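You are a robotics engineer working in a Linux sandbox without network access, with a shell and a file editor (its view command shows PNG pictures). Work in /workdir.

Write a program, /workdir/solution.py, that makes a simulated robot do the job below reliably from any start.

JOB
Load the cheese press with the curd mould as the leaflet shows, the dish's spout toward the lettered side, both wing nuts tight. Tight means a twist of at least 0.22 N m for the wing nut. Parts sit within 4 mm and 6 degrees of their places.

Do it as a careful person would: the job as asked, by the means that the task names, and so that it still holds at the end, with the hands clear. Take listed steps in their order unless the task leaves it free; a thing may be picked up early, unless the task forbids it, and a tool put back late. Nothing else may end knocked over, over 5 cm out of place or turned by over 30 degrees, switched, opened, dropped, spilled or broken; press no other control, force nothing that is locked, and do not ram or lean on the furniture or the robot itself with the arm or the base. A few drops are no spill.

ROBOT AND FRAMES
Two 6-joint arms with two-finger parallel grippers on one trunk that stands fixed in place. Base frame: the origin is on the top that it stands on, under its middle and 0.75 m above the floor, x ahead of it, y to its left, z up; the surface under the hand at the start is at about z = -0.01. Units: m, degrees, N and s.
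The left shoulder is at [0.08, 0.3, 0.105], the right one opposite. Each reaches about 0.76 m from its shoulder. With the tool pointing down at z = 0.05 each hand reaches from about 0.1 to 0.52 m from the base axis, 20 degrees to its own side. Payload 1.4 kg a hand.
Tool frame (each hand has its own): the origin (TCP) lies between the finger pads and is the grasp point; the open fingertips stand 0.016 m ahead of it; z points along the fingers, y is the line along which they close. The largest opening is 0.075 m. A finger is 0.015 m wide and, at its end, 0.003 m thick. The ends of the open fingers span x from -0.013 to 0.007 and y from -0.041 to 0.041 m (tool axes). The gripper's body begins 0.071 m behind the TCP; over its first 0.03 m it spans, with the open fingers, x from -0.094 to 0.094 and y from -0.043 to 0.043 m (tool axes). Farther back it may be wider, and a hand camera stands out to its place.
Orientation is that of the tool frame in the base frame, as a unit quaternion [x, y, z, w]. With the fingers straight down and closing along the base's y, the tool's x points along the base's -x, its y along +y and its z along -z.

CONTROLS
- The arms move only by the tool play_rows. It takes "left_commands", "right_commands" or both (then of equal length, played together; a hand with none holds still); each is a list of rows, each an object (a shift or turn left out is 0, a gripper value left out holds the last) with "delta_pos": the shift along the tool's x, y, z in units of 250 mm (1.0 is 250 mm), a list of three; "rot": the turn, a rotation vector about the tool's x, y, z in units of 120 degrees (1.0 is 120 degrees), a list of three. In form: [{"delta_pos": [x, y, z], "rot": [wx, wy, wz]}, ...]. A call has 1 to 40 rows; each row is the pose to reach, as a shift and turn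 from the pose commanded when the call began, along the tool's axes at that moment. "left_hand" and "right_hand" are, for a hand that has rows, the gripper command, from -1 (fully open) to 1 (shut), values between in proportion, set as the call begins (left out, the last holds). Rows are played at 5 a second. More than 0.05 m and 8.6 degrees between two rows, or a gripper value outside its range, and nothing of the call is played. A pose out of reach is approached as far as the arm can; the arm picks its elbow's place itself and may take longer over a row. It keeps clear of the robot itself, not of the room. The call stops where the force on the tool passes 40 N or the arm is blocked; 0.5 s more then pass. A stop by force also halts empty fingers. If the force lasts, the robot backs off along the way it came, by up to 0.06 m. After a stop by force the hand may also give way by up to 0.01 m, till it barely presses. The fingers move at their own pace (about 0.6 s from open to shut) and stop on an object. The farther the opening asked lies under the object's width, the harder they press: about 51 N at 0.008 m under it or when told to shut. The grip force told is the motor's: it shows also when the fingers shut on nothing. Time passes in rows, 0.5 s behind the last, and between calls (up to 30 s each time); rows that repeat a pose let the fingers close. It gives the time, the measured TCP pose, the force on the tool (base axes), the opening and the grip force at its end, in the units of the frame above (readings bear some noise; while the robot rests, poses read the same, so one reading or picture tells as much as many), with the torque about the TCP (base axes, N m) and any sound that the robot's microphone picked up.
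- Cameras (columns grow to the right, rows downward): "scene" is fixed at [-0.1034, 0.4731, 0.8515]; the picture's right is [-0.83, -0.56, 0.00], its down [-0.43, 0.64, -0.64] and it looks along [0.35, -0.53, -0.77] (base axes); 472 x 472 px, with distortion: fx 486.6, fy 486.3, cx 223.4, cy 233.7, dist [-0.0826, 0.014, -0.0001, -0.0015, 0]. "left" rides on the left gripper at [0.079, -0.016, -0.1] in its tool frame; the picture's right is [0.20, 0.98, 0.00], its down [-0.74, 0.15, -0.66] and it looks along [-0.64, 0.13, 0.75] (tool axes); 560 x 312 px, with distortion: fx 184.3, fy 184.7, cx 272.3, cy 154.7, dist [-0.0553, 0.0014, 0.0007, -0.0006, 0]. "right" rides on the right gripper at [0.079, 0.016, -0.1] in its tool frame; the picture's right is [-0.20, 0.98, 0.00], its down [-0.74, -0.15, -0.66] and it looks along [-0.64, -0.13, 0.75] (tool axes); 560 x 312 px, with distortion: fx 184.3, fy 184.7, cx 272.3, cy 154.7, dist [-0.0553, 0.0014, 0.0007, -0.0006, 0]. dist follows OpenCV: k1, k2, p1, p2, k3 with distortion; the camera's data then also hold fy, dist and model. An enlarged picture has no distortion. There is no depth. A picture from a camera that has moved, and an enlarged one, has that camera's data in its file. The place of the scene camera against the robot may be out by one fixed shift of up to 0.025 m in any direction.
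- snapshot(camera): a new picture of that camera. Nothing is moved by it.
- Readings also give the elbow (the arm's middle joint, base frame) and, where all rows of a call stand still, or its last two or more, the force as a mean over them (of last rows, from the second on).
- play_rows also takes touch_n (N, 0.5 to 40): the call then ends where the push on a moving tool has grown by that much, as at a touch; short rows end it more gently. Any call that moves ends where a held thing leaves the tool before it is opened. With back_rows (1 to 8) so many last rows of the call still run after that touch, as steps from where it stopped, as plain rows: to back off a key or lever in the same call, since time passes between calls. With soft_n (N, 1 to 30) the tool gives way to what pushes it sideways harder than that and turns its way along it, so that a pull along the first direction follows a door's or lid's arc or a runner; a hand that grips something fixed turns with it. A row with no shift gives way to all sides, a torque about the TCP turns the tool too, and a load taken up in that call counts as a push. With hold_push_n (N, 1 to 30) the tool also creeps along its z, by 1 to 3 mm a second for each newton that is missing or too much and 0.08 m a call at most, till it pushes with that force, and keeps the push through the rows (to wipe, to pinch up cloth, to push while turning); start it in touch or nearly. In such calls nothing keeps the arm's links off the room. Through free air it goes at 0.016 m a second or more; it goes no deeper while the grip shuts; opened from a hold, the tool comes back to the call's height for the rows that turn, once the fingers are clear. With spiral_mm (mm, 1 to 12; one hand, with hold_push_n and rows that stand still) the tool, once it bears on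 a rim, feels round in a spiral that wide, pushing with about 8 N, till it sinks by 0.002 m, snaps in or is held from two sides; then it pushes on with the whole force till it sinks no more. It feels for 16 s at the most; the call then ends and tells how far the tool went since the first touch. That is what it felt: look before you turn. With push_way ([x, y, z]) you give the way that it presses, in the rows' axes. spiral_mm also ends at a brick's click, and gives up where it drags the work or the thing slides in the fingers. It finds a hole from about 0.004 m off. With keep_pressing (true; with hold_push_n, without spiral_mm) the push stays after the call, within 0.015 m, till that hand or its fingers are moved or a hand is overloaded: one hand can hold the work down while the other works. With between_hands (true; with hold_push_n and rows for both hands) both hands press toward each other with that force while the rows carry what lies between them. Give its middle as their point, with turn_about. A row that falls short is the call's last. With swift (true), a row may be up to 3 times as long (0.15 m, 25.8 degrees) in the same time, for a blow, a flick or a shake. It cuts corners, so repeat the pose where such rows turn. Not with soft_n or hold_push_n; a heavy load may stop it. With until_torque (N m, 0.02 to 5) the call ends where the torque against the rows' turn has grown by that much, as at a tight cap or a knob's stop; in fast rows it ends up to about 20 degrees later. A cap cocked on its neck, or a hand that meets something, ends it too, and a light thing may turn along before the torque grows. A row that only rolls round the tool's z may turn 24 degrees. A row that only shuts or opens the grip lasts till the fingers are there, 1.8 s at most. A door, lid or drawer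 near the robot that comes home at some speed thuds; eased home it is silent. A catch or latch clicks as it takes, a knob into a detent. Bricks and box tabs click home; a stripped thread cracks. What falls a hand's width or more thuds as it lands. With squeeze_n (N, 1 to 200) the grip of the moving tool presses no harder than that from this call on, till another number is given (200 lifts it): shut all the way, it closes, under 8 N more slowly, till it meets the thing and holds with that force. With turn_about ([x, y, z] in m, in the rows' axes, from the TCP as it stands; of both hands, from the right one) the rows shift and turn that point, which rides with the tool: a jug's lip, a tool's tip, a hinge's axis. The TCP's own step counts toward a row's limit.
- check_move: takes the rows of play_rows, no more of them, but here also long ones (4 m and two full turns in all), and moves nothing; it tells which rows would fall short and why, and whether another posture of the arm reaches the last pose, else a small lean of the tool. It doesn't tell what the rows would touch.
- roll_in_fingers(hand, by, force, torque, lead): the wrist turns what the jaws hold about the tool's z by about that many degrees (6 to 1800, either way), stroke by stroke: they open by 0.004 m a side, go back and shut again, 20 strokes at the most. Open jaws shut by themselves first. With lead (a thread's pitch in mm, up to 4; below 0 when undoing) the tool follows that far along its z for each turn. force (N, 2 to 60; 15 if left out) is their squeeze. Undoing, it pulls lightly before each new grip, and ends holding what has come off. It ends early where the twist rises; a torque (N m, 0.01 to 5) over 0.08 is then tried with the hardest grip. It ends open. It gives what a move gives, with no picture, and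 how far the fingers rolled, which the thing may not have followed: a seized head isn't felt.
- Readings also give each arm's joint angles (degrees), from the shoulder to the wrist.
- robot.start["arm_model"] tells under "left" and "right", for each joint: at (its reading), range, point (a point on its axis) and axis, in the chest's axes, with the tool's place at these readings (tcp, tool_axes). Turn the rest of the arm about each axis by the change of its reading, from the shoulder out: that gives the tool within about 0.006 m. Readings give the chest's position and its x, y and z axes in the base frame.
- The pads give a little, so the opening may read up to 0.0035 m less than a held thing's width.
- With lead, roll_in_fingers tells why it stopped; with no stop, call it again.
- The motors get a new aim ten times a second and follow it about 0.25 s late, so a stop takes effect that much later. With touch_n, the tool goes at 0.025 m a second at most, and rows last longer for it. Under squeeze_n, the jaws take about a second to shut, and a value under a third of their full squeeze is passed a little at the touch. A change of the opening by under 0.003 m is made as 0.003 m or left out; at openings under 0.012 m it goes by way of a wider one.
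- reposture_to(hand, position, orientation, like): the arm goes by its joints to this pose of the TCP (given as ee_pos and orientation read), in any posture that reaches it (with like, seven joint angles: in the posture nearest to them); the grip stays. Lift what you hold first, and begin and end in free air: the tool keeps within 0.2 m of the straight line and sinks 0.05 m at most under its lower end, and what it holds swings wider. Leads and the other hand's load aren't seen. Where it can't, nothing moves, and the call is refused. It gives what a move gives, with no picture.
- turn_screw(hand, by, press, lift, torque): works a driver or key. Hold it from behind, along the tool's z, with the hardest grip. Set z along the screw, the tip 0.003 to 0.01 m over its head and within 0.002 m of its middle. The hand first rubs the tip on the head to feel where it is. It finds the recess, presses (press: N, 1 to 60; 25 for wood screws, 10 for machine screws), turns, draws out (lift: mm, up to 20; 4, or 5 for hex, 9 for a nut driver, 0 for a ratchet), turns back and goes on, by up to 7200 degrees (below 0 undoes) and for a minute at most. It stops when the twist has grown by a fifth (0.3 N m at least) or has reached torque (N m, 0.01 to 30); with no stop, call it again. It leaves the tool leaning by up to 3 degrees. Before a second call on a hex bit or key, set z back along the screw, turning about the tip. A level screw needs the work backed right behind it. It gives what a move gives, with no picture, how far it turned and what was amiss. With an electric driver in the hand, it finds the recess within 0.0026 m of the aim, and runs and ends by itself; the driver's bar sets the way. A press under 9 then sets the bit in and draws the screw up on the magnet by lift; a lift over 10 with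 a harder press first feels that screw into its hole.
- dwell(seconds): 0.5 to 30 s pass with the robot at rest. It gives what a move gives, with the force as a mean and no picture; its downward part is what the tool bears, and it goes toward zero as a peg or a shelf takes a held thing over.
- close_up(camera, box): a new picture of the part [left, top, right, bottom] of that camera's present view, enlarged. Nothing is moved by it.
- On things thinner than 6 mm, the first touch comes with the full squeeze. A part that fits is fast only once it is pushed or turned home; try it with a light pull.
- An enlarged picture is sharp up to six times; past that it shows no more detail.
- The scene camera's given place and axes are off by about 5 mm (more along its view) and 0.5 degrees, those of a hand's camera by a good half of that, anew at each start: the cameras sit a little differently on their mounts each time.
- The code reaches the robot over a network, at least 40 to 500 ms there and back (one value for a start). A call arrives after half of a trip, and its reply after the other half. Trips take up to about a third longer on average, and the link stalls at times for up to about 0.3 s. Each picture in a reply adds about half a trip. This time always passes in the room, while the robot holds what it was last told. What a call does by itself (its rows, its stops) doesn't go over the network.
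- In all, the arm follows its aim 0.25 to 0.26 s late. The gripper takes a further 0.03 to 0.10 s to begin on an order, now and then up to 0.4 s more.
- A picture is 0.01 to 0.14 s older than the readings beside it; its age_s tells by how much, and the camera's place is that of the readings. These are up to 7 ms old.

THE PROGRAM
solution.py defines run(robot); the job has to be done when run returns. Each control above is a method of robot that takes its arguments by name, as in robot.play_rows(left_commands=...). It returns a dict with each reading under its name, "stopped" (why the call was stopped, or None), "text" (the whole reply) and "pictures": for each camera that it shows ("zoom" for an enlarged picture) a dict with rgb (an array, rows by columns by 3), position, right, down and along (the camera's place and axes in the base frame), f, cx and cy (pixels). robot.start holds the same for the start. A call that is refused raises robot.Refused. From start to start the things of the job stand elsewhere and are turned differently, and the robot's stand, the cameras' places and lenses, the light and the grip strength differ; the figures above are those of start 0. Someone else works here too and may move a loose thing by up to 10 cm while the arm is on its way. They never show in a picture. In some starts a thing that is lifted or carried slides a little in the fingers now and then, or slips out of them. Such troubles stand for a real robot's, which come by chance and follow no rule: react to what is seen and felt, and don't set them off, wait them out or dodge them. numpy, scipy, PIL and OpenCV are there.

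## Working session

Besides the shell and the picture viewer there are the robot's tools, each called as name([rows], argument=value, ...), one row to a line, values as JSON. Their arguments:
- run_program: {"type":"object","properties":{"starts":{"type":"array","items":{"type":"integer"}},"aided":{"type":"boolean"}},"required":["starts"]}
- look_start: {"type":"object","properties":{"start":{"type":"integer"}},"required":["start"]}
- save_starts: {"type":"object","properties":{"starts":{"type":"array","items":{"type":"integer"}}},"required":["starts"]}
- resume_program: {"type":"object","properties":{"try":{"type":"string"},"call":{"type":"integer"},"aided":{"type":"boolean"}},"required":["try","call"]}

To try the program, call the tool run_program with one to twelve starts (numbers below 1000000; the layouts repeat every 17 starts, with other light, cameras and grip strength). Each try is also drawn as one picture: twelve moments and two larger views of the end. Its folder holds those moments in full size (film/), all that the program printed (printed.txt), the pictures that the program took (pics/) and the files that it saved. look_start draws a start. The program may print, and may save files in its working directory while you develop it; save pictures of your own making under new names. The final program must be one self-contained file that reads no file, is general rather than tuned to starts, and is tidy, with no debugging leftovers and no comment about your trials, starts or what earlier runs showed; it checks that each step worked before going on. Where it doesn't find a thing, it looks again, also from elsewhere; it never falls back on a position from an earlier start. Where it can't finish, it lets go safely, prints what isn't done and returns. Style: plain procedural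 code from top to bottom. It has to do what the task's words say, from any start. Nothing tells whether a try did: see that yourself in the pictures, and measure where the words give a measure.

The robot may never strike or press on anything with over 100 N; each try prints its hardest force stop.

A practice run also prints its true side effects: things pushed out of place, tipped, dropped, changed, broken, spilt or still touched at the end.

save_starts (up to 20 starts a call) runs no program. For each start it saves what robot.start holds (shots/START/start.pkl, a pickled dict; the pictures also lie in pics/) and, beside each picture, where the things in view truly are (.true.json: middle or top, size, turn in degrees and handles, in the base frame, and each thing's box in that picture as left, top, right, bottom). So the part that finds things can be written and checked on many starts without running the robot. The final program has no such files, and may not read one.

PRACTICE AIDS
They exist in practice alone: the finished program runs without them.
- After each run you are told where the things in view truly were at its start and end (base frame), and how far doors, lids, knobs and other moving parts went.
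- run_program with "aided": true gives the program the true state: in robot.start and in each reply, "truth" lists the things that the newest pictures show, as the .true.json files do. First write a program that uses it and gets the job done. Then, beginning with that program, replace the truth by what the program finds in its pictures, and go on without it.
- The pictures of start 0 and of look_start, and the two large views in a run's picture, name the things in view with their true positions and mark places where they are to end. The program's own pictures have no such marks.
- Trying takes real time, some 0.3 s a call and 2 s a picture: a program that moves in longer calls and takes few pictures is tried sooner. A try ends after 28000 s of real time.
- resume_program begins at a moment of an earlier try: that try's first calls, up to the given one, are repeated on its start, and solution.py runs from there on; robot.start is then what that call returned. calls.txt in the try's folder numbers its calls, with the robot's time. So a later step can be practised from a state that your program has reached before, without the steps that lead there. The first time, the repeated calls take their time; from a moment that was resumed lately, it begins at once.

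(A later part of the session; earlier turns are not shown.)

```bash
cd /workdir && cat src/f_robot.py src/g_looking.py src/h_finding.py
```

```text
# ---------------------------------------------------------------- moving

NOW = {}
FRICTION = np.array([0.5, 0.85, 0.95, 0.9, 0.65, 0.65])  # degrees by which a joint trails its aim
WIDEST = 0.075


class Trouble(Exception):
    """A step can't be done."""


def note(reply):
    NOW.update(reply)
    for hand in HANDS:
        T = shift(*NOW[hand + '_ee_pos'])
        T[:3, :3] = Rotation.from_quat(NOW[hand + '_orientation']).as_matrix()
        ARMS[hand].update(q=joints(hand, T), opening=NOW[hand + '_opening'])
    return reply


def loosen(hand, degrees):
    """Lets the joints' offsets drift a little, as they do with posture and load, and the first by its backlash."""
    k = np.arange(21)[ARMS[hand]['offsets']]
    ERRORS['cov'][k, k] += np.maximum(degrees * np.array([0.5, 0.6, 0.7, 1, 1, 1]), (0.15, 0, 0, 0, 0, 0)) ** 2


def steady(robot, hand):
    """Commands the pose that the arm is in, after a stop has left its aim unknown."""
    arm = ARMS[hand]
    arm.update(aim=in_range(hand, arm['q'] + arm['sag']), lead=np.zeros(6))
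    T = links(hand, arm['aim'])[1]
    try:
        note(robot.reposture_to(hand=hand, position=T[:3, 3].tolist(), like=list(NOW[hand + '_joint angles']),
                                orientation=Rotation.from_matrix(T[:3, :3]).as_quat().tolist()))
    except robot.Refused:
        arm['aim'] = arm['q']


def play(robot, hand, aims, **how):
    """Plays joint aims as rows; False if the robot stopped short."""
    arm = ARMS[hand]
    for first in range(0, len(aims), 40):
        part = aims[first:first + 40]
        steps = inv(links(hand, arm['aim'])[1]) @ links(hand, part)[1]
        rows = [dict(delta_pos=(T[:3, 3] / 0.25).tolist(), rot=(rotvec(T) / 120).tolist()) for T in steps]
        before = arm['q']
        reply = note(robot.play_rows(**{hand + '_commands': rows}, **how))
        loosen(hand, min(0.06 * np.sqrt(np.abs(arm['q'] - before).max()), 0.4))
        if reply['stopped'] or 'out of reach' in reply['text']:
            arm['halt'] = reply['stopped'] or 'out of reach'
            steady(robot, hand)
            return False
        arm['aim'] = part[-1]
    return True


def in_range(hand, q):
    low, high = ARMS[hand]['range']
    return np.clip(q, low + 1.2, high - 1.2)


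def drive(robot, hand, path, pace=1.0, free=True, wait=0, **how):
    """Takes the arm through a path of joint readings after wait rows, each joint's aim leading it by its friction.

    In free air, some of what it then still trails by is taken for sag and made up for from there on.
    """
    arm = ARMS[hand]
    q = paced(hand, np.vstack([arm['q'], path]), pace)
    aims = [arm['aim']] * (1 + wait)
    for step, goal in zip(np.diff(q, axis=0), q[1:]):
        arm['lead'] = np.clip(arm['lead'] + 8 * step, -FRICTION, FRICTION)
        aims.append(in_range(hand, goal + arm['lead'] + arm['sag']))
    done = play(robot, hand, paced(hand, np.array(aims + aims[-1:]), 1.5)[1:], **how)
    if done and free:
        arm['sag'] += 0.3 * np.clip(arm['aim'] - arm['q'] - arm['lead'] - arm['sag'], -2, 2)
    return done


def glide(robot, hand, T, pace=0.4, **how):
    """Moves the tool to T in a straight line."""
    here = tool(hand)
    step = gap(here, T)
    count = int(np.linalg.norm(step[:3]) / 0.012 + np.linalg.norm(step[3:]) / 5) + 1
    path = [leaned(hand, nudged(here, step * k / count), room=2.0) for k in range(1, count + 1)]
    return drive(robot, hand, path, pace, **how)


def ease(robot, hand, goal, free=True, rows=20):
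    """A short, exact move: the joints' aims quiver about the goal less and less, which undoes their friction."""
    arm = ARMS[hand]
    k = np.arange(rows)[:, None]
    middle = arm['q'] + (goal - arm['q']) * np.minimum((k + 1) / (0.4 * rows), 1) + arm['sag']
    quiver = FRICTION * (1, 1, -1, 1, 1, 1) * (1.3 - 0.8 * k / rows) * (-1) ** (k // 2)
    aims = in_range(hand, np.vstack([middle + quiver, middle[-1]]))
    arm['lead'] = np.zeros(6)
    done = play(robot, hand, paced(hand, np.vstack([arm['aim'], aims]), 1.5)[1:])
    if done and free:
        arm['sag'] += 0.85 * np.clip(arm['aim'] - arm['q'] - arm['sag'], -1.5, 1.5)
    return done


def settle(robot, hand, T, within=0.001, marks=((0, 0, 0.01),), tries=4):
    """Corrects the tool's pose till some points that ride on it are within so much of their places; gives the miss."""
    goal = leaned(hand, T, carry(T, marks).mean(0), 2.5)
    T = tool(hand, goal)
    if np.linalg.norm(gap(tool(hand), T)[:3]) > 0.008:
        glide(robot, hand, T)
    sag = ARMS[hand]['sag'].copy()
    for attempt in range(tries + 1):
        off = np.linalg.norm((carry(tool(hand), marks) - carry(T, marks)) * (1, 1, 0.6), axis=1).max()
        if off < within and np.linalg.norm(gap(tool(hand), T)[3:]) < 0.4 + 600 * within or attempt == tries:
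            break
        if not ease(robot, hand, goal):
            break
    if off > within + 0.002:
        ARMS[hand]['sag'] = sag
    return off


def jaws_at(hand, opening):
    """The order for the jaws; with a squeeze given they shut gently."""
    return {hand + '_hand': float(np.clip(1 - 2 * opening / WIDEST, -1, 1)), 'squeeze_n': 200}


def jaws(robot, hand, opening):
    play(robot, hand, np.tile(ARMS[hand]['aim'], (3, 1)), **jaws_at(hand, opening))


def travel(robot, hand, goal):
    """Goes to the joint readings goal by a clear way, with the other arm out of it; False if it was held up."""
    arm = ARMS[hand]
    if goal is not arm['rest']:
        park(robot, other_than(hand))
    way, sag = route(hand, goal), arm['sag'].copy()
    if way is None:
        raise Trouble(f'there is no clear way for the {hand} arm')
    arm['parked'] = False
    start = arm['q']
    there = drive(robot, hand, way, 0.8 if arm['load'] else 1.2)
    if there and np.linalg.norm(gap(tool(hand), tool(hand, goal))[:3]) > 0.035:
        arm['sag'] = sag
        passed = np.vstack([start, way[:np.argmin(np.linalg.norm(way - arm['q'], axis=1))]])
        drive(robot, hand, passed[::-1][:5], 0.6, free=False)
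        return False
    return there


def park(robot, hand):
    if not ARMS[hand]['parked']:
        ARMS[hand]['parked'] = travel(robot, hand, ARMS[hand]['rest'])


def wake(robot):
    """Sets up what is kept of the robot."""
    learn_arms(robot.start)
    note(robot.start)
    THINGS.clear()
    PLACED.clear()
    for hand, arm in ARMS.items():
        arm.update(aim=arm['q'], lead=np.zeros(6), sag=np.zeros(6), load=None, hold=None, parked=False, sighted=False,
                   halt=None, shunned=[])
    learn_cameras(robot.start)


# ---------------------------------------------------------------- looking

CAMERAS = {}


def fingers(opening):
    """The two fingers' edges and bodies in the tool's frame."""
    edges, lumps = [], []
    for s in (1, -1):
        outer = [(0.007, s * (opening / 2 + y), z) for y, z in
                 ((0.0015, 0.014), (0.0042, -0.003), (0.0087, -0.02), (0.0165, -0.038), (0.0229, -0.054))]
        inner = [(x, s * (opening / 2 + y), z) for x, y, z in
                 ((-0.0035, -0.0006, 0.014), (-0.0202, -0.0004, -0.005), (-0.0379, 0.0008, -0.025))]
        for chain, out in ((outer, (0, s, 0)), (inner, (0, -s, 0))):
            edges += [line(p, q, out, light=1, pitch=0.002) for p, q in zip(chain, chain[1:])]
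        edges.append(line((0.0045, s * opening / 2, 0.016), (0.0045, s * (opening / 2 + 0.0015), 0.016), (0, 0, 1), light=1))
        lumps.append(np.array([(x, s * (opening / 2 + y), z) for x, y, z in (
            (0.0075, -0.001, 0.0168), (0.0075, 0.003, 0.0168), (-0.0045, -0.001, 0.0168), (-0.0045, 0.003, 0.0168),
            (-0.07, -0.001, -0.058), (0.0075, 0.001, -0.06), (0.0075, 0.024, -0.06), (-0.07, 0.01, -0.058))]))
    return shape(edges), shape([], lumps=lumps + [corners((-0.1, 0.007), (-0.065, 0.065), (-0.09, -0.058))])


def learn_cameras(start):
    """Keeps the lenses, and finds from the fingers in its picture how each hand camera sits on its mount."""
    for camera, picture in start['pictures'].items():
        CAMERAS[camera] = make_view(picture)
    for hand, arm in ARMS.items():
        view = dict(CAMERAS[hand], T=inv(links(hand, arm['q'])[1]) @ CAMERAS[hand]['T'])
        seen = refine([view], fingers(arm['opening'])[0], np.eye(4), spread_of(0.003, 0.003, 0.3, 0.3), 0.008)[0]
        arm['mount'] = inv(seen) @ view['T']


def screens(beams):
    """Round solids as things that hide what lies behind them."""
    return [(shape([], [(0, 0, radius, 0, height)]), T) for T, a, _, radius, height in beams if a == 0]


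def posed(camera, view=None):
    """The view (the camera's whole one if left out) with its place in the world and what covers it."""
    view = dict(view or CAMERAS[camera], camera=camera)
    if camera == 'scene':
        return dict(view, T=CAMERAS['scene']['T'], cover=screens(fixtures() + arm_beams('left') + arm_beams('right')))
    T = tool(camera)
    return dict(view, T=T @ ARMS[camera]['mount'], cover=[(fingers(ARMS[camera]['opening'])[1], T)])


def snapshot(robot, camera):
    return posed(camera, make_view(note(robot.snapshot(camera=camera))['pictures'][camera]))


def close_up(robot, camera, points, pad=0.0):
    """An enlarged picture of the points and of what lies within pad of them."""
    view = posed(camera)
    size = np.array(view['lab'].shape[1::-1])
    uv = pixel(view, np.vstack([points + pad * k for k in np.vstack([np.eye(3), -np.eye(3)])]))
    low, high = np.clip(uv.min(0) - 3, 0, size), np.clip(uv.max(0) + 3, 0, size)
    half = size / 2 * np.clip(np.max((high - low) / size), 1 / 6, 1)
    middle = np.clip((low + high) / 2, half, size - half)
    box = [int(round(v)) for v in np.r_[middle - half, middle + half]]
    return posed(camera, make_view(note(robot.close_up(camera=camera, box=box))['pictures']['zoom']))


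def hiders(name):
    """The other things, as they may stand in front of this one."""
    return [(SHAPES[kind_of(other)], pose_of(other)) for other in THINGS if other != name]


def sway(hand, T):
    """How each of the robot's errors would displace a thing at T in the hand's pictures."""
    here = tool(hand)
    return np.stack([gap(T, here @ inv(tool(hand, errors=ERRORS['mean'] + step)) @ T) / 1e-3
                     for step in 1e-3 * np.eye(21)], 1)


def fullest(views, body, T, others=()):
    return max(views, key=lambda view: len(traced(view, body, T, others)[0]))


def best_fit(views, body, T, cov, others=(), turned=(0,), guesses=()):
    """The best fit of the body around T; it is searched for first if it may be far off."""
    span, seeds = 2.5 * np.sqrt(max(cov[0, 0], cov[1, 1])), [T, *guesses]
    if span > 0.005 or len(turned) > 1:
        seeds += slide(fullest(views, body, T, others), body, T, span, turned, others, 2 + len(turned) // 10)
    fits = [refine(views, body, seed, cov, np.clip(span, 0.003, 0.008), others, T) for seed in seeds]
    return max(fits, key=lambda fit: fit[1])


def adopt(hand, T, fit, info, slack):
    """Shares the step from T to its fit between the robot's errors and the thing; gives the thing's pose."""
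    H, P = sway(hand, T), ERRORS['cov']
    seen = inv(tool(hand)) @ fit
    weight = np.linalg.inv(H @ P @ H.T + slack)
    ERRORS['mean'] = ERRORS['mean'] + P @ H.T @ weight @ gap(T, fit)
    ERRORS['cov'] = P - P @ H.T @ (weight - weight @ np.linalg.solve(weight + info, weight)) @ H @ P
    return tool(hand) @ seen


def seeming(hand, T, slack):
    """How far from T a thing may seem to be, if it may truly be off by slack."""
    H = sway(hand, T)
    return H @ ERRORS['cov'] @ H.T + slack


def look_at(robot, camera, name, pad=0.008):
    return close_up(robot, camera, skin(kind_of(name), pose_of(name))[:, :3], pad)


def sight_press(robot, hand, views=()):
    """Corrects the arm's errors by a look at the press, and gives its pose as seen; None if it doesn't show."""
    T, slack = THINGS['press'], spread_of(0.0002, 0.0002, 0.1, 0.05)
    cov = seeming(hand, T, slack)
    views = [look_at(robot, hand, 'press', 2 * np.sqrt(cov[0, 0] + cov[1, 1])), *views]
    for _ in range(3):
        cov = seeming(hand, T, slack)
        doubt = np.sqrt(cov[0, 0] + cov[1, 1])
        views = [posed(hand, view) for view in views]
        fit, share, info = best_fit(views, SHAPES['press'], T, cov, hiders('press'), (-4, 0, 4) if doubt > 0.01 else (0,))
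        if share < 0.3:
            return None
        seen = adopt(hand, T, fit, info, slack)
        if doubt < 0.008:
            break
        loosen(hand, 0.5)
    return seen


def vantage(hand, points, distances, avoid):
    """Joint readings, near the present ones but not near those in avoid, from which the hand's camera sees the points."""
    arm, middle = ARMS[hand], points.mean(0)
    aims = [shift(*(-arm['mount'][:3, 3] - d * unit(np.array([-0.42, 0, 1])))) for d in distances]
    T = shift(*middle) @ turns(2, np.arange(0, 360, 15.0))[:, None, None] @ DOWN \
        @ turns(1, np.arange(-10, 46, 10.0))[:, None] @ np.array(aims)
    q = angles(hand, T.reshape(-1, 4, 4))
    q = q[spare(hand, q) > 4]
    if not len(q):
        return None
    T, obstacles = tool(hand, q), solids(hand)
    room = np.minimum(arm_room(hand, q, obstacles), ball_room(T, finger_balls(WIDEST), obstacles))
    eyes = T @ arm['mount']
    slope = unit(eyes[:, :3, 3] - middle)[:, 2]
    cost = np.abs(q - arm['q']).max(1) / 150 + 3 * np.linalg.norm(eyes[:, :3, 3] - middle, axis=1) + 2 * (1 - slope)
    cost += 40 * np.maximum(0.045 - room, 0) + sum(2 * np.exp(-(np.abs(q - a).max(1) / 35) ** 2) for a in avoid)
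    for k in np.argsort(cost)[:12]:
        if room[k] > 0.025 and route(hand, q[k]) is not None:
            return q[k]
    return None


def go_look(robot, hand, points, distances=(0.2, 0.26, 0.32), avoid=()):
    """Takes the hand to where it sees the points; False if there is no such place."""
    park(robot, other_than(hand))
    q = vantage(hand, points, distances, avoid)
    if q is not None:
        travel(robot, hand, q)
    return q is not None


def covered(cover, eye, points):
    return np.any([hidden(body, carry(inv(T), eye), carry(inv(T), points)) for body, T in cover], 0)


def resting_place(hand):
    """Joint readings with the arm swung aside, where it hides least of the table from the scene camera."""
    arm = ARMS[hand]
    table = corners(np.arange(0.05, 0.55, 0.025), np.arange(-0.65, 0.66, 0.025), [0.02])
    worth = np.exp(-((table[:, 0] - 0.3) / 0.25) ** 2 - (table[:, 1] / 0.6) ** 2)
    options = [leaned(hand, stand() @ shift(*arm['foot']) @ turn(z=swing * arm['side']) @ shift(reach, 0, 0.23) @ DOWN, room=6)
               for swing in (85, 100, 115, 130) for reach in (0.26, 0.3, 0.34)]
    return min(options, key=lambda q: worth @ covered(screens(arm_beams(hand, q)), CAMERAS['scene']['T'][:3, 3], table)
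               + 0.01 * abs(q[0]))


# ---------------------------------------------------------------- finding things

ROUND = ('mould', 'follower', 'block')
SURE = dict(dish=0.4, mould=0.5, follower=0.5, block=0.45, bar=0.68, nut=0.45)  # least share of edges found


def fit_part(views, name, T, cov, anew=False, guesses=()):
    """Fits a part near T. A nut's turn is always searched for; with anew a dish's too, and a bar's place along its length."""
    kind, others = kind_of(name), hiders(name)
    body = SHAPES[kind]
    turned = dict(nut=range(0, 180, 15), bar=(-3, 0, 3)).get(kind, (0,)) if anew else (0,)
    fit = best_fit(views, body, T, cov, others, turned, [*guesses] + [T @ turn(z=a) for a in (12, -12) if kind == 'nut'])
    if kind == 'nut':
        telling, steps = np.vstack(wing_edges()), turns(2, np.arange(-90, 90, 4.0))
    elif kind == 'dish' and anew:
        telling, steps = np.vstack(SPOUT), turns(2, np.arange(0, 360, 1.5))
    elif kind == 'bar' and anew:
        telling, steps = body['edges'][np.abs(body['edges'][:, 3]) > 0.5], [shift(y=y) for y in np.arange(-0.1, 0.1, 0.0015)]
    else:
        return fit
    step = max(steps, key=lambda step: agreement(views[0], dict(body, edges=telling), fit[0] @ step, others))
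    return max(fit, refine(views, body, fit[0] @ step, cov, 0.003, others, T @ step), key=lambda fit: fit[1])


def convincing(views, name, T, share, ease_by=0.0):
    """Whether enough of the part's edges show, were found and have its colour."""
    kind = kind_of(name)
    view = fullest(views, SHAPES[kind], T, hiders(name))
    _, uv, normal, _ = traced(view, SHAPES[kind], T, hiders(name))
    if len(uv) < 0.15 * len(SHAPES[kind]['edges']) or share < SURE[kind] - ease_by:
        return False
    return likeness(kind, sample(view['lab'], (uv - 2 * normal)[None])).mean() > 0.35


def identify(robot, camera, name, T):
    """Looks closely at a place where the part seems to be; keeps its pose if it is there."""
    kind = kind_of(name)
    cov = spread_of(0.005, 0.003, 0.3, 0 if kind in ROUND else 90)
    if camera != 'scene':
        cov = seeming(camera, T, cov)
    view = close_up(robot, camera, skin(kind, T)[:, :3], 0.05 if kind == 'bar' else 0.03 if kind == 'dish' else 0.02)
    fit, share, _ = fit_part([view], name, T, cov, anew=True)
    if convincing([view], name, fit, share):
        THINGS[name] = upright(fit, 0)


def seek(robot, camera, names):
    """Searches the camera's whole picture for those of the parts that aren't known."""
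    view = snapshot(robot, camera)
    for name in names:
        if name in THINGS:
            continue
        kind, tried = kind_of(name), 0
        for _, T in sightings(view, kind, 0, 14):
            middle = carry(T, [(0, 0, OUTLINES[kind][0])])
            if name in THINGS or tried == 3:
                break
            if distance(middle, solids(skip=['table']))[0] > 0.005 and not covered(hiders(name), view['T'][:3, 3], middle)[0]:
                identify(robot, camera, name, T)
                tried += 1


def find_press(robot):
    """Finds the press, which sets the table's height in the scene camera's frame, and the leaflet behind it."""
    view = snapshot(robot, 'scene')
    for _, T in sightings(view, 'press', 0, 4):
        close = close_up(robot, 'scene', skin('press', T)[:, :3], 0.02)
        fit, share, _ = best_fit([close], SHAPES['press'], T, spread_of(0.008, 0.014, 0.3, 3), turned=(-2, 0, 2))
        if share > 0.45:
            CAMERAS['scene']['T'] = shift(z=-fit[2, 3]) @ CAMERAS['scene']['T']
            THINGS['press'] = upright(fit, 0)
            find_leaflet(posed('scene', view))
            return True
    return False


def find_leaflet(view):
    body, behind = SHAPES['leaflet'], shift(0.24) @ THINGS['press']
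    fits = [refine([view], body, seed, spread_of(0.02, 0.004, 1, 4), 0.02)
            for seed in slide(view, body, behind, 0.2, range(-20, 21, 4), keep=6)]
    fit, share, _ = max(fits, key=lambda fit: fit[1], default=(None, 0, None))
    if share > 0.5:
        THINGS['leaflet'] = upright(fit, 0)


def bearings_taken(robot, hand):
    """Has the hand look at the press once from above, so that it knows its own errors roughly."""
    tried = []
    while not ARMS[hand]['sighted'] and len(tried) < 3:
        if not go_look(robot, hand, skin('press', THINGS['press'])[:, :3], (0.26, 0.32, 0.4, 0.5), tried):
            return
        tried.append(ARMS[hand]['q'])
        ARMS[hand]['sighted'] = sight_press(robot, hand) is not None


def find(robot, names, near=None):
    """Finds the parts that aren't known: by the scene camera, then by the hands' cameras from place after place."""
    def missing():
        return [name for name in names if name not in THINGS]

    if missing():
        seek(robot, 'scene', names)
    close = HANDS[int(CAMERAS['scene']['T'][1, 3] < 0)]
    stops = [(hand, np.array([x, y * ARMS[hand]['side'], 0]))
             for x, y in ((0.2, 0.12), (0.3, 0.4), (0.45, 0.12), (0.1, 0.55), (0.06, 0.12), (0.4, 0.62))
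             for hand in sorted(HANDS, key=lambda hand: hand != close)]
    if near is not None:
        stops.insert(0, (HANDS[int(near[1] < 0)], np.r_[near[:2], 0]))
    for hand, spot in stops:
        if not missing():
            return
        bearings_taken(robot, hand)
        there = go_look(robot, hand, spot[None], (0.27, 0.32))
        for camera in ('scene', hand):
            if there and missing():
                seek(robot, camera, names)
    if missing():
        raise Trouble(f'the {missing()[0]} is nowhere to be seen')


def survey(robot):
    """Lifts the arms out of the way and finds the press and all parts."""
    for hand, arm in ARMS.items():
        drive(robot, hand, [leaned(hand, shift(z=z) @ tool(hand)) for z in (0.03, 0.06, 0.09, 0.12)], 1.3)
    for hand, arm in ARMS.items():
        arm['rest'] = resting_place(hand)
        park(robot, hand)
    for hand in HANDS + (None,):
        if find_press(robot):
            return find(robot, PARTS)
        if hand:
            travel(robot, hand, ARMS[hand]['rest'] * (0.2, 1, 1, 1, 1, 1))
    raise Trouble('the press is nowhere to be seen')
```

```bash
cd /workdir && cat src/i_choosing.py src/j_handling.py; cat tools/brief.sh
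```

```text
# ---------------------------------------------------------------- choosing a grip

TIP = 0.016
# What a part goes on, how high above that one's foot, and how far it slides down into or over it.
SEAT = dict(dish=('press', 0.0285, 0.0055), mould=('dish', 0.0025, 0.005), follower=('mould', 0.054, 0.026),
            block=('follower', 0.008, 0.020), bar=('press', 0.143, 0.027), nut=('press', ROD_TOP, 0.0))
ANY_TURN = np.arange(0, 360, 10.0)
ALIKE = dict(dish=[0.0], mould=ANY_TURN, follower=ANY_TURN, block=ANY_TURN, bar=[0.0, 180.0], nut=[0.0, 180.0])
# Where the fingertips take a part (they close along y), how far open they come, and how poor a choice that is.
TAKEN = dict(
    dish=[(turn(z=a) @ shift(0.0571, 0, 0.009) @ turn(z=flip) @ shift(-0.005), 0.016, 0)
          for a in range(35, 330, 10) for flip in (90, -90)],
    mould=[(shift(0.0412, 0, 0.062) @ turn(z=flip) @ shift(-0.005), 0.02, 0) for flip in (90, -90)],
    follower=[(shift(z=0.0115), 0.038, 0)],
    block=[(shift(z=0.028), 0.07, 0)],
    bar=[(shift(0, y, 0.004) @ turn(z=90), 0.06, (y / 0.04) ** 2) for y in (-0.03, -0.015, 0, 0.015, 0.03)],
    nut=[(shift(z=0.0042) @ turn(z=a), 0.036 + abs(a) / 2000, (a / 30) ** 2) for a in (-25, 0, 25)]
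    + [(shift(z=0.007) @ turn(z=90), 0.06, 3.0)])


def grips(kind):
    """The tool's poses in the part's frame, leaning about the closing line; their openings; their poorness."""
    found = [(place @ DOWN @ turn(y=lean) @ shift(z=-TIP), opening, poor + (lean / 25) ** 2)
             for place, opening, poor in TAKEN[kind] for lean in range(-30, 36, 5)]
    return [np.array(column) for column in zip(*found)]


def seat_of(name):
    """Where the part is to end. The lettered side of the press is its -x side."""
    kind = kind_of(name)
    support, height, _ = SEAT[kind]
    T = (upright(THINGS[support]) if support in PLACED + ['press'] else seat_of(support)) @ shift(z=height)
    if kind == 'nut':
        return T @ shift(y=RODS[PARTS.index(name) - 5])
    return T @ turn(z=180) if kind == 'dish' else T


def strain(hand, name, tools, opening, rise, skip=()):
    """How awkward each of the tool poses is for holding the part, there and up to rise above."""
    arm = ARMS[hand]
    q = angles(hand, np.array([shift(z=z) @ tools for z in (0, rise / 2, rise)]))
    over = np.maximum(q[..., 3] - arm['range'][1, 3] + 3, 0)
    loose = spare(hand, q - over[..., None] * np.eye(6)[3]).min(0)
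    tipped = over.max(0) / (6 if name == 'bar' and skip else 1.5)
    able = (loose > 1.5) & (tipped < 3)
    q = q[:, able]
    room = np.minimum(arm_room(hand, q, solids(skip=[name])),
                      ball_room(tool(hand, q), finger_balls(opening), solids(skip=[name, 'table', *skip])) + 0.006)
    result = np.full(loose.shape, np.inf)
    result[able] = 4 * np.exp(-loose[able] / 4) + tipped[able] ** 2 + 12 * np.exp(-room.min(0, initial=1) / 0.007) \
        + (np.linalg.norm(tools[able][:, :2, 3] - arm['foot'], axis=1) / 0.55) ** 4
    return result


def strains(hand, name, T, turned, seated=False):
    """The strain for each of the part's turns at T (rows) and each grip (columns)."""
    kind = kind_of(name)
    G, openings, _ = grips(kind)
    rise, skip = (SEAT[kind][2] + 0.006, ['mould']) if seated else (0.03, [])
    return strain(hand, name, T @ turns(2, turned)[:, None] @ G, openings.max(), rise, skip)


def best_grip(name, goal, turned, seated, hands=HANDS):
    """The least strain to take the part and set it at goal, and the hand, its tool's pose in the part and its opening."""
    kind, found = kind_of(name), []
    G, openings, poor = grips(kind)
    for hand in hands:
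        taking = strains(hand, name, THINGS[name], ALIKE[kind])
        total = taking + strains(hand, name, goal, turned, seated).min(0) + poor
        m, n = np.unravel_index(np.argmin(total), total.shape)
        found.append((total[m, n], hand, turn(z=ALIKE[kind][m]) @ G[n], openings[n]))
    return min(found, key=lambda choice: choice[0])


def end_turns(name):
    return ANY_TURN if kind_of(name) == 'nut' else ALIKE[kind_of(name)]


def stopover(name):
    """A free place on the table where the part can be set down and taken anew for its seat, and the strain of that."""
    kind, best = kind_of(name), (np.inf, None)
    poor, turned = grips(kind)[2], np.arange(0, 360, 15.0) if kind not in ROUND else ANY_TURN
    first = [strains(hand, name, THINGS[name], ALIKE[kind]).min(0) + poor for hand in HANDS]
    last = [strains(hand, name, seat_of(name), end_turns(name), True).min(0) + poor for hand in HANDS]
    spots = corners(np.arange(0.15, 0.46, 0.06), np.arange(-0.54, 0.55, 0.06), [0])
    obstacles = solids(skip=[name, 'table'])
    spots = spots[distance(spots + 0.01 * UP, obstacles + [(THINGS['press'], 0.11, 0.03, 0, 0.03)]) > 0.05]
    way = np.linalg.norm(spots - THINGS[name][:3, 3], axis=1) + np.linalg.norm(spots - THINGS['press'][:3, 3], axis=1)
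    for spot in spots[np.argsort(way)[:30]]:
        poses = shift(*spot) @ turns(2, turned)
        there = [strains(hand, name, shift(*spot), turned) for hand in HANDS]
        legs = [np.min([(strained + end).min(1) for strained, end in zip(there, ends)], 0) for ends in (first, last)]
        if kind != 'dish':
            legs = [np.minimum(leg, np.roll(leg, len(turned) // 2)) if kind not in ROUND else np.full_like(leg, leg.min()) for leg in legs]
        total = legs[0] + legs[1] + 12 * np.exp(-ball_room(poses, skin(kind, np.eye(4)), obstacles) / 0.01)
        if total.min() < best[0]:
            best = total.min(), poses[np.argmin(total)]
    return best
# ---------------------------------------------------------------- taking

def observe(hand, name, slack, views, anew=False):
    """Fits a resting thing in the hand's pictures, which corrects its pose and the arm's errors; False if it doesn't show."""
    T, views = THINGS[name], [posed(hand, view) for view in views]
    fit, share, info = fit_part(views, name, T, seeming(hand, T, slack), anew)
    if not convincing(views, name, fit, share, 0.1):
        return False
    THINGS[name] = adopt(hand, T, fit, info, slack)
    return True


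def spot(robot, hand, name):
    """Looks at a loose part where it was last seen and around there; False if it isn't there."""
    T, on_table = THINGS[name], THINGS[name][2, 3] < 0.01
    THINGS[name] = upright(T, 0) if on_table else T
    for across, yaw in ((0.002, 4), (0.012, 90)):
        slack = spread_of(across, *((0.0004, 0.2) if on_table else (0.001, 1)), 0 if kind_of(name) in ROUND else yaw)
        view = look_at(robot, hand, name, 0.004 + 2 * np.sqrt(np.trace(seeming(hand, T, slack)[:2, :2])))
        if observe(hand, name, slack, [view], anew=yaw > 10):
            return True
    return False


def gripping(hand):
    return ARMS[hand]['opening'] > 0.002


def check_hold(robot, hand, views=()):
    """Fits the held part in the hand's pictures, as it may have shifted between the pads; False if that fails."""
    arm, here = ARMS[hand], tool(hand)
    name, T = arm['load'], here @ arm['hold']
    pads = here @ shift(z=0.008)
    J = np.kron(np.eye(2), here[:3, :3])
    J[:3, 3:] = np.radians(np.cross(here[:3, :3].T, T[:3, 3] - pads[:3, 3]).T)
    for doubt in (1, 2.5, 5) if gripping(hand) else ():
        cov = J @ np.diag((doubt * np.array([0.002, 0.0005, 0.002, 1.5, 3, 1.5])) ** 2) @ J.T
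        guesses = [pads @ shift(z=0.002 * doubt * out) @ turn(y=2.5 * doubt * tip) @ inv(pads) @ T
                   for out, tip in ((0, 1), (0, -1), (1, 0), (1, 1), (1, -1))]
        seen = [posed(hand, view) for view in views] if views and doubt == 1 else [look_at(robot, hand, name, 0.006 * doubt)]
        fit, share, _ = fit_part(seen, name, T, cov, guesses=guesses)
        if convincing(seen, name, fit, share, 0.1):
            arm['hold'] = inv(here) @ fit
            return True
    return False


def take(robot, name, hand, G, opening):
    """Takes the part with the tool at G in its frame and lifts it; False if it has moved or didn't come along."""
    arm, was, top = ARMS[hand], THINGS[name], height_of(name)

    def above(tips):
        return shift(z=tips - carry(G, (0, 0, TIP))[2]) @ upright(THINGS[name]) @ G

    jaws(robot, hand, opening)
    travel(robot, hand, leaned(hand, above(max(0.11 - was[2, 3], top + 0.03)), room=4))
    arm['halt'] = None
    for tips in (top + 0.016, top + 0.006):
        if not spot(robot, hand, name):
            del THINGS[name]
            return False
        moved = gap(was, THINGS[name])
        if np.linalg.norm(moved[:2]) > 0.015 or abs(moved[5]) > 10:
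            return False
        settle(robot, hand, above(tips), 0.003, tries=2)
    glide(robot, hand, upright(THINGS[name]) @ G, 0.25, free=False)
    if arm['halt'] or settle(robot, hand, upright(THINGS[name]) @ G, 0.0012, tries=3) > 0.004:
        arm['shunned'].append(arm['q'])
        glide(robot, hand, above(top + 0.02))
        return False
    jaws(robot, hand, 0)
    offset = inv(tool(hand)) @ THINGS[name]
    arm.update(load=name, hold=shift(y=inv(G)[1, 3] - offset[1, 3]) @ offset, release=opening, light=arm['sag'].copy())
    loosen(hand, 0.3)
    glide(robot, hand, shift(z=0.04) @ tool(hand), 0.3)
    if not check_hold(robot, hand):
        glide(robot, hand, was @ inv(offset), 0.3, free=False)
        let_go(robot, hand)
    return arm['load'] is not None


def let_go(robot, hand):
    """Opens the jaws and draws them up out of the part."""
    arm = ARMS[hand]
    name = arm['load']
    THINGS[name] = pose_of(name)
    jaws(robot, hand, arm['release'])
    arm.update(load=None, sag=arm['light'])
    loosen(hand, 0.3)
    rise = THINGS[name][2, 3] + height_of(name) + 0.018 - carry(tool(hand), (0, 0, TIP))[2]
    glide(robot, hand, shift(z=rise) @ tool(hand), 0.3)


def fetch(robot, name, goal, turned, seated):
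    """Takes the part with the hand and grip that suit the goal best; False if that failed."""
    for _ in HANDS:
        bearings_taken(robot, best_grip(name, goal, turned, seated)[1])
    strained, hand, G, opening = best_grip(name, goal, turned, seated)
    if strained > 40:
        raise Trouble(f'the {name} is out of reach')
    return take(robot, name, hand, G, opening)


def holder(name):
    return next(hand for hand, arm in ARMS.items() if arm['load'] == name)


# ---------------------------------------------------------------- placing

def best_turn(hand, goal, turned, rise, skip=()):
    """The goal, turned in the way that suits the present hold best."""
    arm, goals = ARMS[hand], goal @ turns(2, turned)
    return turned[np.argmin(strain(hand, arm['load'], goals @ inv(arm['hold']), arm['release'], rise, skip))]


def marks_of(hand):
    """The points of the held part's foot that have to meet their places, in the tool's frame."""
    arm = ARMS[hand]
    return carry(arm['hold'], [(0, y, 0) for y in (RODS if arm['load'] == 'bar' else [0])])


def holding_at(hand, T):
    """The tool's pose that has the held part at T, tipped as far as the wrist needs."""
    return tool(hand, leaned(hand, T @ inv(ARMS[hand]['hold']), T[:3, 3]))


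def set_aside(robot, name, goal):
    """Moves a part to a free place on the table."""
    turned = ALIKE[kind_of(name)]
    if fetch(robot, name, goal, turned, False):
        hand = holder(name)
        set_down(robot, hand, goal @ turn(z=best_turn(hand, goal, turned, 0.03)))


def set_down(robot, hand, goal):
    """Lowers the held part to the table at goal."""
    arm = ARMS[hand]
    name = arm['load']
    travel(robot, hand, angles(hand, holding_at(hand, shift(z=0.07) @ goal)))
    if not check_hold(robot, hand) and not gripping(hand):
        return lost(robot, hand)
    settle(robot, hand, holding_at(hand, shift(z=0.012) @ goal), 0.004, marks_of(hand), 1)
    glide(robot, hand, holding_at(hand, shift(z=-0.004) @ goal), 0.1, free=False)
    let_go(robot, hand)
    THINGS[name] = upright(THINGS[name], 0)


def lost(robot, hand):
    """The held part doesn't show: if the jaws still hold it, it goes back where it was, else it is searched for."""
    arm = ARMS[hand]
    name, near = arm['load'], tool(hand)[:3, 3]
    if gripping(hand):
        goal = THINGS[name] if THINGS[name][2, 3] < 0.01 else stopover(name)[1]
        return set_down(robot, hand, goal @ turn(z=best_turn(hand, goal, ALIKE[kind_of(name)], 0.03)))
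    arm.update(load=None, sag=arm['light'])
    del THINGS[name]
    park(robot, hand)
    find(robot, [name], near)


def sight_seat(robot, hand, rods=False):
    """Looks at the held part, the press and what the part goes on; False if the part is gone."""
    name = ARMS[hand]['load']
    support = SEAT[kind_of(name)][0]
    views = [look_at(robot, hand, thing, 0.006) for thing in (name, support) if thing != 'press']
    for y in RODS if rods else ():
        rod = carry(THINGS['press'], [(0, y, ROD_TOP), (0, y, ROD_TOP - 0.02)])
        hole = carry(pose_of(name), (0, y * np.sign(pose_of(name)[1, 1]), 0.018))
        views.append(close_up(robot, hand, np.vstack([rod, hole]), 0.01))
    if not check_hold(robot, hand, views):
        return False
    sight_press(robot, hand, views)
    if support != 'press':
        observe(hand, support, spread_of(0.0007, 0.0004, 0.3, 0), views)
    return True


def lifted(hand, seat):
    """How high the held part's foot still is above its seat."""
    return carry(tool(hand), marks_of(hand))[:, 2].max() - seat[2, 3]


def stir(robot, hand, T, radius):
    """Rubs the held part round its pose T in a spiral, out and in again, so that it drops into its seat."""
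    k = np.linspace(0, 1, 32)
    size, a = radius * np.sin(np.pi * k) ** 0.7, 8 * np.pi * k
    swing = np.degrees(size / ROD_Y) * 0.7 * np.sin(5 * np.pi * k) * (ARMS[hand]['load'] == 'bar')
    path = [angles(hand, holding_at(hand, nudged(T, np.r_[r * np.cos(b), r * np.sin(b), 0, 0, 0, w])))
            for r, b, w in zip(size, a, swing)]
    drive(robot, hand, path, free=False)


def line_up(robot, hand, goal, within):
    """Brings the held part to just over its seat's mouth; goal() is the seat as last seen. False if the part is gone."""
    depth = SEAT[kind_of(ARMS[hand]['load'])][2]
    settle(robot, hand, holding_at(hand, shift(z=depth + 0.012) @ goal()), 0.002, marks_of(hand), 2)
    for look in range(5):
        if not sight_seat(robot, hand):
            return False
        T = holding_at(hand, shift(z=depth + 0.003) @ goal())
        miss = carry(tool(hand), marks_of(hand)) - carry(T, marks_of(hand))
        if np.linalg.norm(miss * (1, 1, 0.4), axis=1).max() < within * (1 + 0.2 * look):
            break
        settle(robot, hand, T, 0.8 * within, marks_of(hand))
    return True


def sink(robot, hand, seat, depth):
    """Lowers the held part into its seat's mouth, rubbing it about if it catches; False if it stays out."""
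    ease(robot, hand, angles(hand, holding_at(hand, shift(z=depth - 0.007) @ seat)), free=False)
    for radius in (0.0015, 0.003, None):
        if lifted(hand, seat) < depth - 0.003:
            return True
        if radius:
            stir(robot, hand, shift(z=depth - 0.009) @ seat, radius)
    return False


def place(robot, name):
    """Sets the held part on its seat."""
    hand, depth = holder(name), SEAT[name][2]
    turned = turn(z=best_turn(hand, seat_of(name), end_turns(name), depth + 0.006, ['mould']))

    def goal():
        return seat_of(name) @ turned

    # Block and bar hide what they go over, so they are first held beside it.
    eye = inv(ARMS[hand]['hold'])[:3, :3] @ ARMS[hand]['mount'][:3, 3]
    beside = shift(*-0.032 * unit(eye * dict(block=(1, 1, 0), bar=(1, 0, 0)).get(name, 0)))
    travel(robot, hand, angles(hand, holding_at(hand, shift(z=depth + 0.03) @ goal() @ beside)))
    for _ in range(4):
        for rise in (0.025, 0.008) if name == 'bar' else (0.025,):
            glide(robot, hand, holding_at(hand, shift(z=depth + rise) @ goal() @ beside))
            if not sight_seat(robot, hand, rods=rise < 0.01):
                return lost(robot, hand)
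        if not line_up(robot, hand, goal, 0.001):
            return lost(robot, hand)
        if sink(robot, hand, goal(), depth):
            home = shift(*np.clip(THINGS['press'][:2, 3] - goal()[:2, 3], -0.0008, 0.0008)) @ goal()
            if depth > 0.01:
                glide(robot, hand, holding_at(hand, shift(z=0.004) @ home), 0.15, free=False)
                ease(robot, hand, angles(hand, holding_at(hand, shift(z=-0.002) @ home)), free=False)
            if lifted(hand, home) < 0.012:
                return let_go(robot, hand)
        glide(robot, hand, holding_at(hand, shift(z=depth + 0.02) @ goal()), 0.2)
    raise Trouble(f'the {name} does not go into its place')


def seated(robot, hand, name):
    """Whether the hand's camera shows the part in its place."""
    seat = seat_of(name)
    seat = seat @ turn(z=min(ALIKE[name], key=lambda a: abs(wrap(yaw_of(inv(seat) @ THINGS[name]) - a))))
    views = [look_at(robot, hand, name)]
    sight_press(robot, hand, views)
    for guess in (upright(THINGS[name], seat[2, 3]), seat, THINGS[name]):
        THINGS[name] = guess
        if observe(hand, name, spread_of(0.002, 0.001, 0.8, 0 if name in ROUND else 2), views):
            off = gap(seat, THINGS[name])
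            return (np.linalg.norm(THINGS[name][:2, 3] - THINGS['press'][:2, 3]) < 0.003 and off[2] < 0.0025
                    and np.linalg.norm(off[3:5]) < (1.5 if name == 'dish' else 2.5) and (name in ROUND or abs(off[5]) < 3))
    return False


def in_the_way(name):
    """A loose part that stands where this one has to go, or None."""
    body = skin(kind_of(name), seat_of(name))[:, :3]
    for other in PARTS:
        if other in THINGS and other not in PLACED + [name]:
            if distance(body, [(THINGS[other] @ frame, *sizes) for frame, *sizes in BULK[kind_of(other)]]).min() < 0.006:
                return other
    return None


def get(robot, name):
    """Takes the part in a grip that suits its seat, after moving it or what is in its way if need be; False if not yet."""
    near = THINGS[name][:3, 3]
    moved = in_the_way(name) or name
    direct = best_grip(name, seat_of(name), end_turns(name), True)[0] if moved == name else np.inf
    strained, place_aside = stopover(moved) if direct > 5.5 else (np.inf, None)
    if strained + 2.5 < direct:
        set_aside(robot, moved, place_aside)
    elif fetch(robot, name, seat_of(name), end_turns(name), True):
        return True
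    find(robot, [moved], near)
    return False


def stack(robot, name):
    """Puts one of the press's loose parts in its place, and does it again if it doesn't sit right."""
    for _ in range(8):
        if get(robot, name):
            hand = holder(name)
            place(robot, name)
            if THINGS[name][2, 3] > 0.01 and seated(robot, hand, name):
                return PLACED.append(name)
    raise Trouble(f'the {name} does not sit right')
#!/bin/sh
# brief.sh run-number [pattern]
for d in /workdir/runs/$1_*; do echo "== $(basename $d)"; grep -E "${2:-best_grip|take |sink|stir|seated|stopover|lost|STOP|SOUND|steady|CHECK|Error|Trouble}" $d/log.txt | uniq | cut -c1-${3:-130}; done
```

```bash
cd /workdir && tools/brief.sh 023 "CHECK|Error|Trouble|STOP|SOUND|screw_down|start_thread|lost|ALL DONE" 120
```

```text
== 023_start0
[  97.4] CHECKPOINT dish call 46
[ 172.2] CHECKPOINT mould call 81
[ 273.4] CHECKPOINT follower call 121
[ 374.4] CHECKPOINT block call 163
[ 465.5] CHECKPOINT bar call 202
[ 561.0] start_thread True
[ 850.2] screw_down first nut False 2080
[ 850.2] CHECKPOINT first nut call 323
[ 935.5] start_thread True
[1192.1] screw_down second nut True 1978
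[1192.1] CHECKPOINT second nut call 447
[1213.2]  note STOP stopped in row 12 (right hand): the torque grew by the amount asked; the commanded pose is now the m
[1234.7] screw_down second nut True 84
[1288.4] screw_down first nut True 13
[1327.3]   note STOP stopped in row 3 (right hand): the held thing left the tool; the commanded pose is now the measured
[1359.8] screw_down second nut True 86
[1413.1] screw_down first nut True 12
[1413.1] ALL DONE
== 023_start10
[ 244.5] CHECKPOINT dish call 88
[ 340.7] CHECKPOINT mould call 129
[ 386.2]   note STOP stopped in row 6 (right hand): the held thing left the tool; the commanded pose is now the measured
[ 509.0] lost 
[ 572.0] CHECKPOINT follower call 225
[ 647.1] CHECKPOINT block call 259
[ 726.9] CHECKPOINT bar call 296
[ 883.9] start_thread True
    return screw_down(robot, name, 360 * (ROD_TOP - BITE - SEAT['bar'][1] - height_of('bar')) / PITCH - 50)
  File "solution.py", line 1756, in screw_down
    raise Trouble(f'the {name} is not on its rod')
<run_path>.Trouble: the first nut is not on its rod
== 023_start11
[ 157.0] CHECKPOINT dish call 62
[ 192.6]  note STOP stopped in row 7 (left hand): the held thing left the tool; the commanded pose is now the measured o
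[ 218.2] lost 
[ 320.7] CHECKPOINT mould call 132
[ 507.9] CHECKPOINT follower call 197
[ 624.1] CHECKPOINT block call 244
[ 721.1] CHECKPOINT bar call 286
[ 847.3] start_thread True
    return screw_down(robot, name, 360 * (ROD_TOP - BITE - SEAT['bar'][1] - height_of('bar')) / PITCH - 50)
  File "solution.py", line 1756, in screw_down
    raise Trouble(f'the {name} is not on its rod')
<run_path>.Trouble: the first nut is not on its rod
== 023_start12
[ 159.1] CHECKPOINT dish call 77
[ 188.3]  note STOP stopped in row 7 (left hand): the held thing left the tool; the commanded pose is now the measured o
[ 215.1] lost 
[ 289.4] CHECKPOINT mould call 133
[ 451.0] CHECKPOINT follower call 197
[ 556.9] CHECKPOINT block call 238
[ 988.3] CHECKPOINT bar call 398
[1056.5] start_thread True
[1096.5]  note STOP stopped in row 21 (left hand): the held thing left the tool; the commanded pose is now the measured 
[1118.2]  note STOP stopped in row 9 (left hand): the held thing left the tool; the commanded pose is now the measured o
[1231.0]  note STOP stopped in row 15 (left hand): the held thing left the tool; the commanded pose is now the measured 
[1285.0]  note STOP stopped in row 8 (left hand): the held thing left the tool; the commanded pose is now the measured o
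[1327.4]  note STOP stopped in row 11 (left hand): the held thing left the tool; the commanded pose is now the measured 
[1368.9]  note STOP stopped in row 8 (left hand): the held thing left the tool; the commanded pose is now the measured o
[1431.3] screw_down first nut False 2106
[1431.3] CHECKPOINT first nut call 626
[1566.4] start_thread True
[1639.8]  note STOP stopped in row 8 (right hand): the held thing left the tool; the commanded pose is now the measured 
[1675.7]  note STOP stopped in row 10 (right hand): the held thing left the tool; the commanded pose is now the measured
[1928.0]  note STOP stopped in row 19 (right hand): the torque grew by the amount asked; the commanded pose is now the m
[1938.1] screw_down second nut True 1856
[1938.1] CHECKPOINT second nut call 813
[1951.5]  note STOP stopped in row 8 (right hand): the torque grew by the amount asked; the commanded pose is now the me
[1958.5] screw_down second nut True 8
[3948.7]  note STOP stopped in row 8 (left hand): the torque grew by the amount asked; the commanded pose is now the mea
[4310.6]  note STOP stopped in row 8 (left hand): the torque grew by the amount asked; the commanded pose is now the mea
[5026.2]  note STOP stopped in row 8 (left hand): the torque grew by the amount asked; the commanded pose is now the mea
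[5503.7] screw_down first nut True 19
[5550.8] screw_down second nut True 1
[5550.8] ALL DONE
== 023_start14
[ 143.4] CHECKPOINT dish call 68
[ 200.5] CHECKPOINT mould call 99
[ 335.3] CHECKPOINT follower call 148
[ 415.6] CHECKPOINT block call 184
[ 504.6] CHECKPOINT bar call 225
[ 619.9] start_thread True
[ 871.4] screw_down first nut False 2080
[ 871.4] CHECKPOINT first nut call 341
[ 961.9] start_thread True
[1180.6]  note STOP stopped in row 17 (right hand): the held thing left the tool; the commanded pose is now the measured
[1202.2]  note STOP stopped in row 15 (right hand): the held thing left the tool; the commanded pose is now the measured
[1229.5]  note STOP stopped in row 2 (right hand): the held thing left the tool; the commanded pose is now the measured 
[1257.0]  note STOP stopped in row 15 (right hand): the held thing left the tool; the commanded pose is now the measured
[1276.8]  note STOP stopped in row 16 (right hand): the held thing left the tool; the commanded pose is now the measured
[1302.6]  note STOP stopped in row 16 (right hand): the held thing left the tool; the commanded pose is now the measured
[1327.9]  note STOP stopped in row 14 (right hand): the held thing left the tool; the commanded pose is now the measured
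[1349.1]  note STOP stopped in row 13 (right hand): the held thing left the tool; the commanded pose is now the measured
[1371.1]  note STOP stopped in row 14 (right hand): the held thing left the tool; the commanded pose is now the measured
[1391.9]  note STOP stopped in row 14 (right hand): the held thing left the tool; the commanded pose is now the measured
[1418.0]  note STOP stopped in row 15 (right hand): the held thing left the tool; the commanded pose is now the measured
[1441.6]  note STOP stopped in row 14 (right hand): the held thing left the tool; the commanded pose is now the measured
[1466.7]  note STOP stopped in row 13 (right hand): the held thing left the tool; the commanded pose is now the measured
[1494.0]  note STOP stopped in row 13 (right hand): the held thing left the tool; the commanded pose is now the measured
    return screw_down(robot, name, 360 * (ROD_TOP - BITE - SEAT['bar'][1] - height_of('bar')) / PITCH - 50)
  File "solution.py", line 1756, in screw_down
    raise Trouble(f'the {name} is not on its rod')
<run_path>.Trouble: the second nut is not on its rod
== 023_start16
[ 163.9] CHECKPOINT dish call 66
[ 228.9] CHECKPOINT mould call 99
[ 328.1] CHECKPOINT follower call 138
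[ 411.3] CHECKPOINT block call 174
[ 450.8]   note STOP stopped in row 6 (right hand): the held thing left the tool; the commanded pose is now the measured
[ 658.4] lost 
[ 758.7] CHECKPOINT bar call 321
    if get(robot, name) and start_thread(robot, name):
  File "solution.py", line 1675, in start_thread
    raise Trouble(f'the {name} does not take on its thread')
<run_path>.Trouble: the first nut does not take on its thread
== 023_start2
[ 104.7] CHECKPOINT dish call 50
[ 173.1] CHECKPOINT mould call 84
[ 297.0] CHECKPOINT follower call 135
[ 376.5] CHECKPOINT block call 174
    raise Trouble(f'the {name} does not go into its place')
<run_path>.Trouble: the bar does not go into its place
== 023_start4
[  85.8] CHECKPOINT dish call 44
[ 144.9] CHECKPOINT mould call 75
[ 279.6] CHECKPOINT follower call 132
[ 372.8] CHECKPOINT block call 173
[ 439.2] CHECKPOINT bar call 208
[ 532.0] start_thread True
[ 904.1]  note STOP stopped in row 8 (right hand): the held thing left the tool; the commanded pose is now the measured 
[ 988.0]  note STOP stopped in row 8 (right hand): the held thing left the tool; the commanded pose is now the measured 
[1161.7]  note STOP stopped in row 8 (right hand): the held thing left the tool; the commanded pose is now the measured 
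[1226.0]  note STOP stopped in row 8 (right hand): the held thing left the tool; the commanded pose is now the measured 
[1307.8]  note STOP stopped in row 8 (right hand): the held thing left the tool; the commanded pose is now the measured 
[1555.1]  note STOP stopped in row 7 (right hand): the held thing left the tool; the commanded pose is now the measured 
    return screw_down(robot, name, 360 * (ROD_TOP - BITE - SEAT['bar'][1] - height_of('bar')) / PITCH - 50)
  File "solution.py", line 1756, in screw_down
    raise Trouble(f'the {name} is not on its rod')
<run_path>.Trouble: the first nut is not on its rod
== 023_start5
[  88.8] CHECKPOINT dish call 45
[ 143.3] CHECKPOINT mould call 77
[ 188.4] CHECKPOINT follower call 107
[ 237.8] CHECKPOINT block call 138
[ 325.9] CHECKPOINT bar call 180
[ 380.7] start_thread True
    return screw_down(robot, name, 360 * (ROD_TOP - BITE - SEAT['bar'][1] - height_of('bar')) / PITCH - 50)
  File "solution.py", line 1756, in screw_down
    raise Trouble(f'the {name} is not on its rod')
<run_path>.Trouble: the first nut is not on its rod
== 023_start7
[ 132.7] CHECKPOINT dish call 50
[ 291.3] CHECKPOINT mould call 112
[ 389.4] CHECKPOINT follower call 161
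[ 459.1] CHECKPOINT block call 195
[ 548.4] CHECKPOINT bar call 234
[ 691.0] start_thread True
    return screw_down(robot, name, 360 * (ROD_TOP - BITE - SEAT['bar'][1] - height_of('bar')) / PITCH - 50)
  File "solution.py", line 1756, in screw_down
    raise Trouble(f'the {name} is not on its rod')
<run_path>.Trouble: the first nut is not on its rod
== 023_start8
[ 170.1] CHECKPOINT dish call 66
[ 248.1] CHECKPOINT mould call 105
[ 356.2] CHECKPOINT follower call 143
[ 448.5] CHECKPOINT block call 177
[ 688.6] CHECKPOINT bar call 268
[ 764.5] start_thread True
[ 794.1]  note STOP stopped in row 12 (left hand): the held thing left the tool; the commanded pose is now the measured 
[ 916.6]  note STOP stopped in row 8 (left hand): the held thing left the tool; the commanded pose is now the measured o
[ 980.3]  note STOP stopped in row 21 (left hand): the held thing left the tool; the commanded pose is now the measured 
[1013.9]  note STOP stopped in row 11 (left hand): the held thing left the tool; the commanded pose is now the measured 
[1172.3]  note STOP stopped in row 8 (left hand): the held thing left the tool; the commanded pose is now the measured o
[1237.7] screw_down first nut False 2081
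[1237.7] CHECKPOINT first nut call 494
[1357.0] start_thread True
[1385.2]  note STOP stopped in row 11 (right hand): the torque grew by the amount asked; the commanded pose is now the m
[1391.5] screw_down second nut True 25
[1391.5] CHECKPOINT second nut call 546
[1528.5] screw_down second nut False 898
    raise Trouble(f'the {name} does not get tight')
<run_path>.Trouble: the second nut does not get tight
== 023_start9
[ 101.0] CHECKPOINT dish call 50
[ 171.6] CHECKPOINT mould call 84
[ 251.1] CHECKPOINT follower call 123
[ 370.6] CHECKPOINT block call 167
[ 435.0] CHECKPOINT bar call 201
[ 535.6] start_thread True
[ 872.6] screw_down first nut False 2080
[ 872.6] CHECKPOINT first nut call 349
[ 961.1] start_thread True
[3137.3]  note STOP stopped in row 20 (left hand): the torque grew by the amount asked; the commanded pose is now the me
[3160.9] screw_down second nut True 1851
[3160.9] CHECKPOINT second nut call 1194
[3171.3]  note STOP stopped in row 10 (left hand): the torque grew by the amount asked; the commanded pose is now the me
[3177.8] screw_down second nut True 18
[3206.3] screw_down first nut True 40
[3226.2] screw_down second nut True 13
[3226.2] ALL DONE
```

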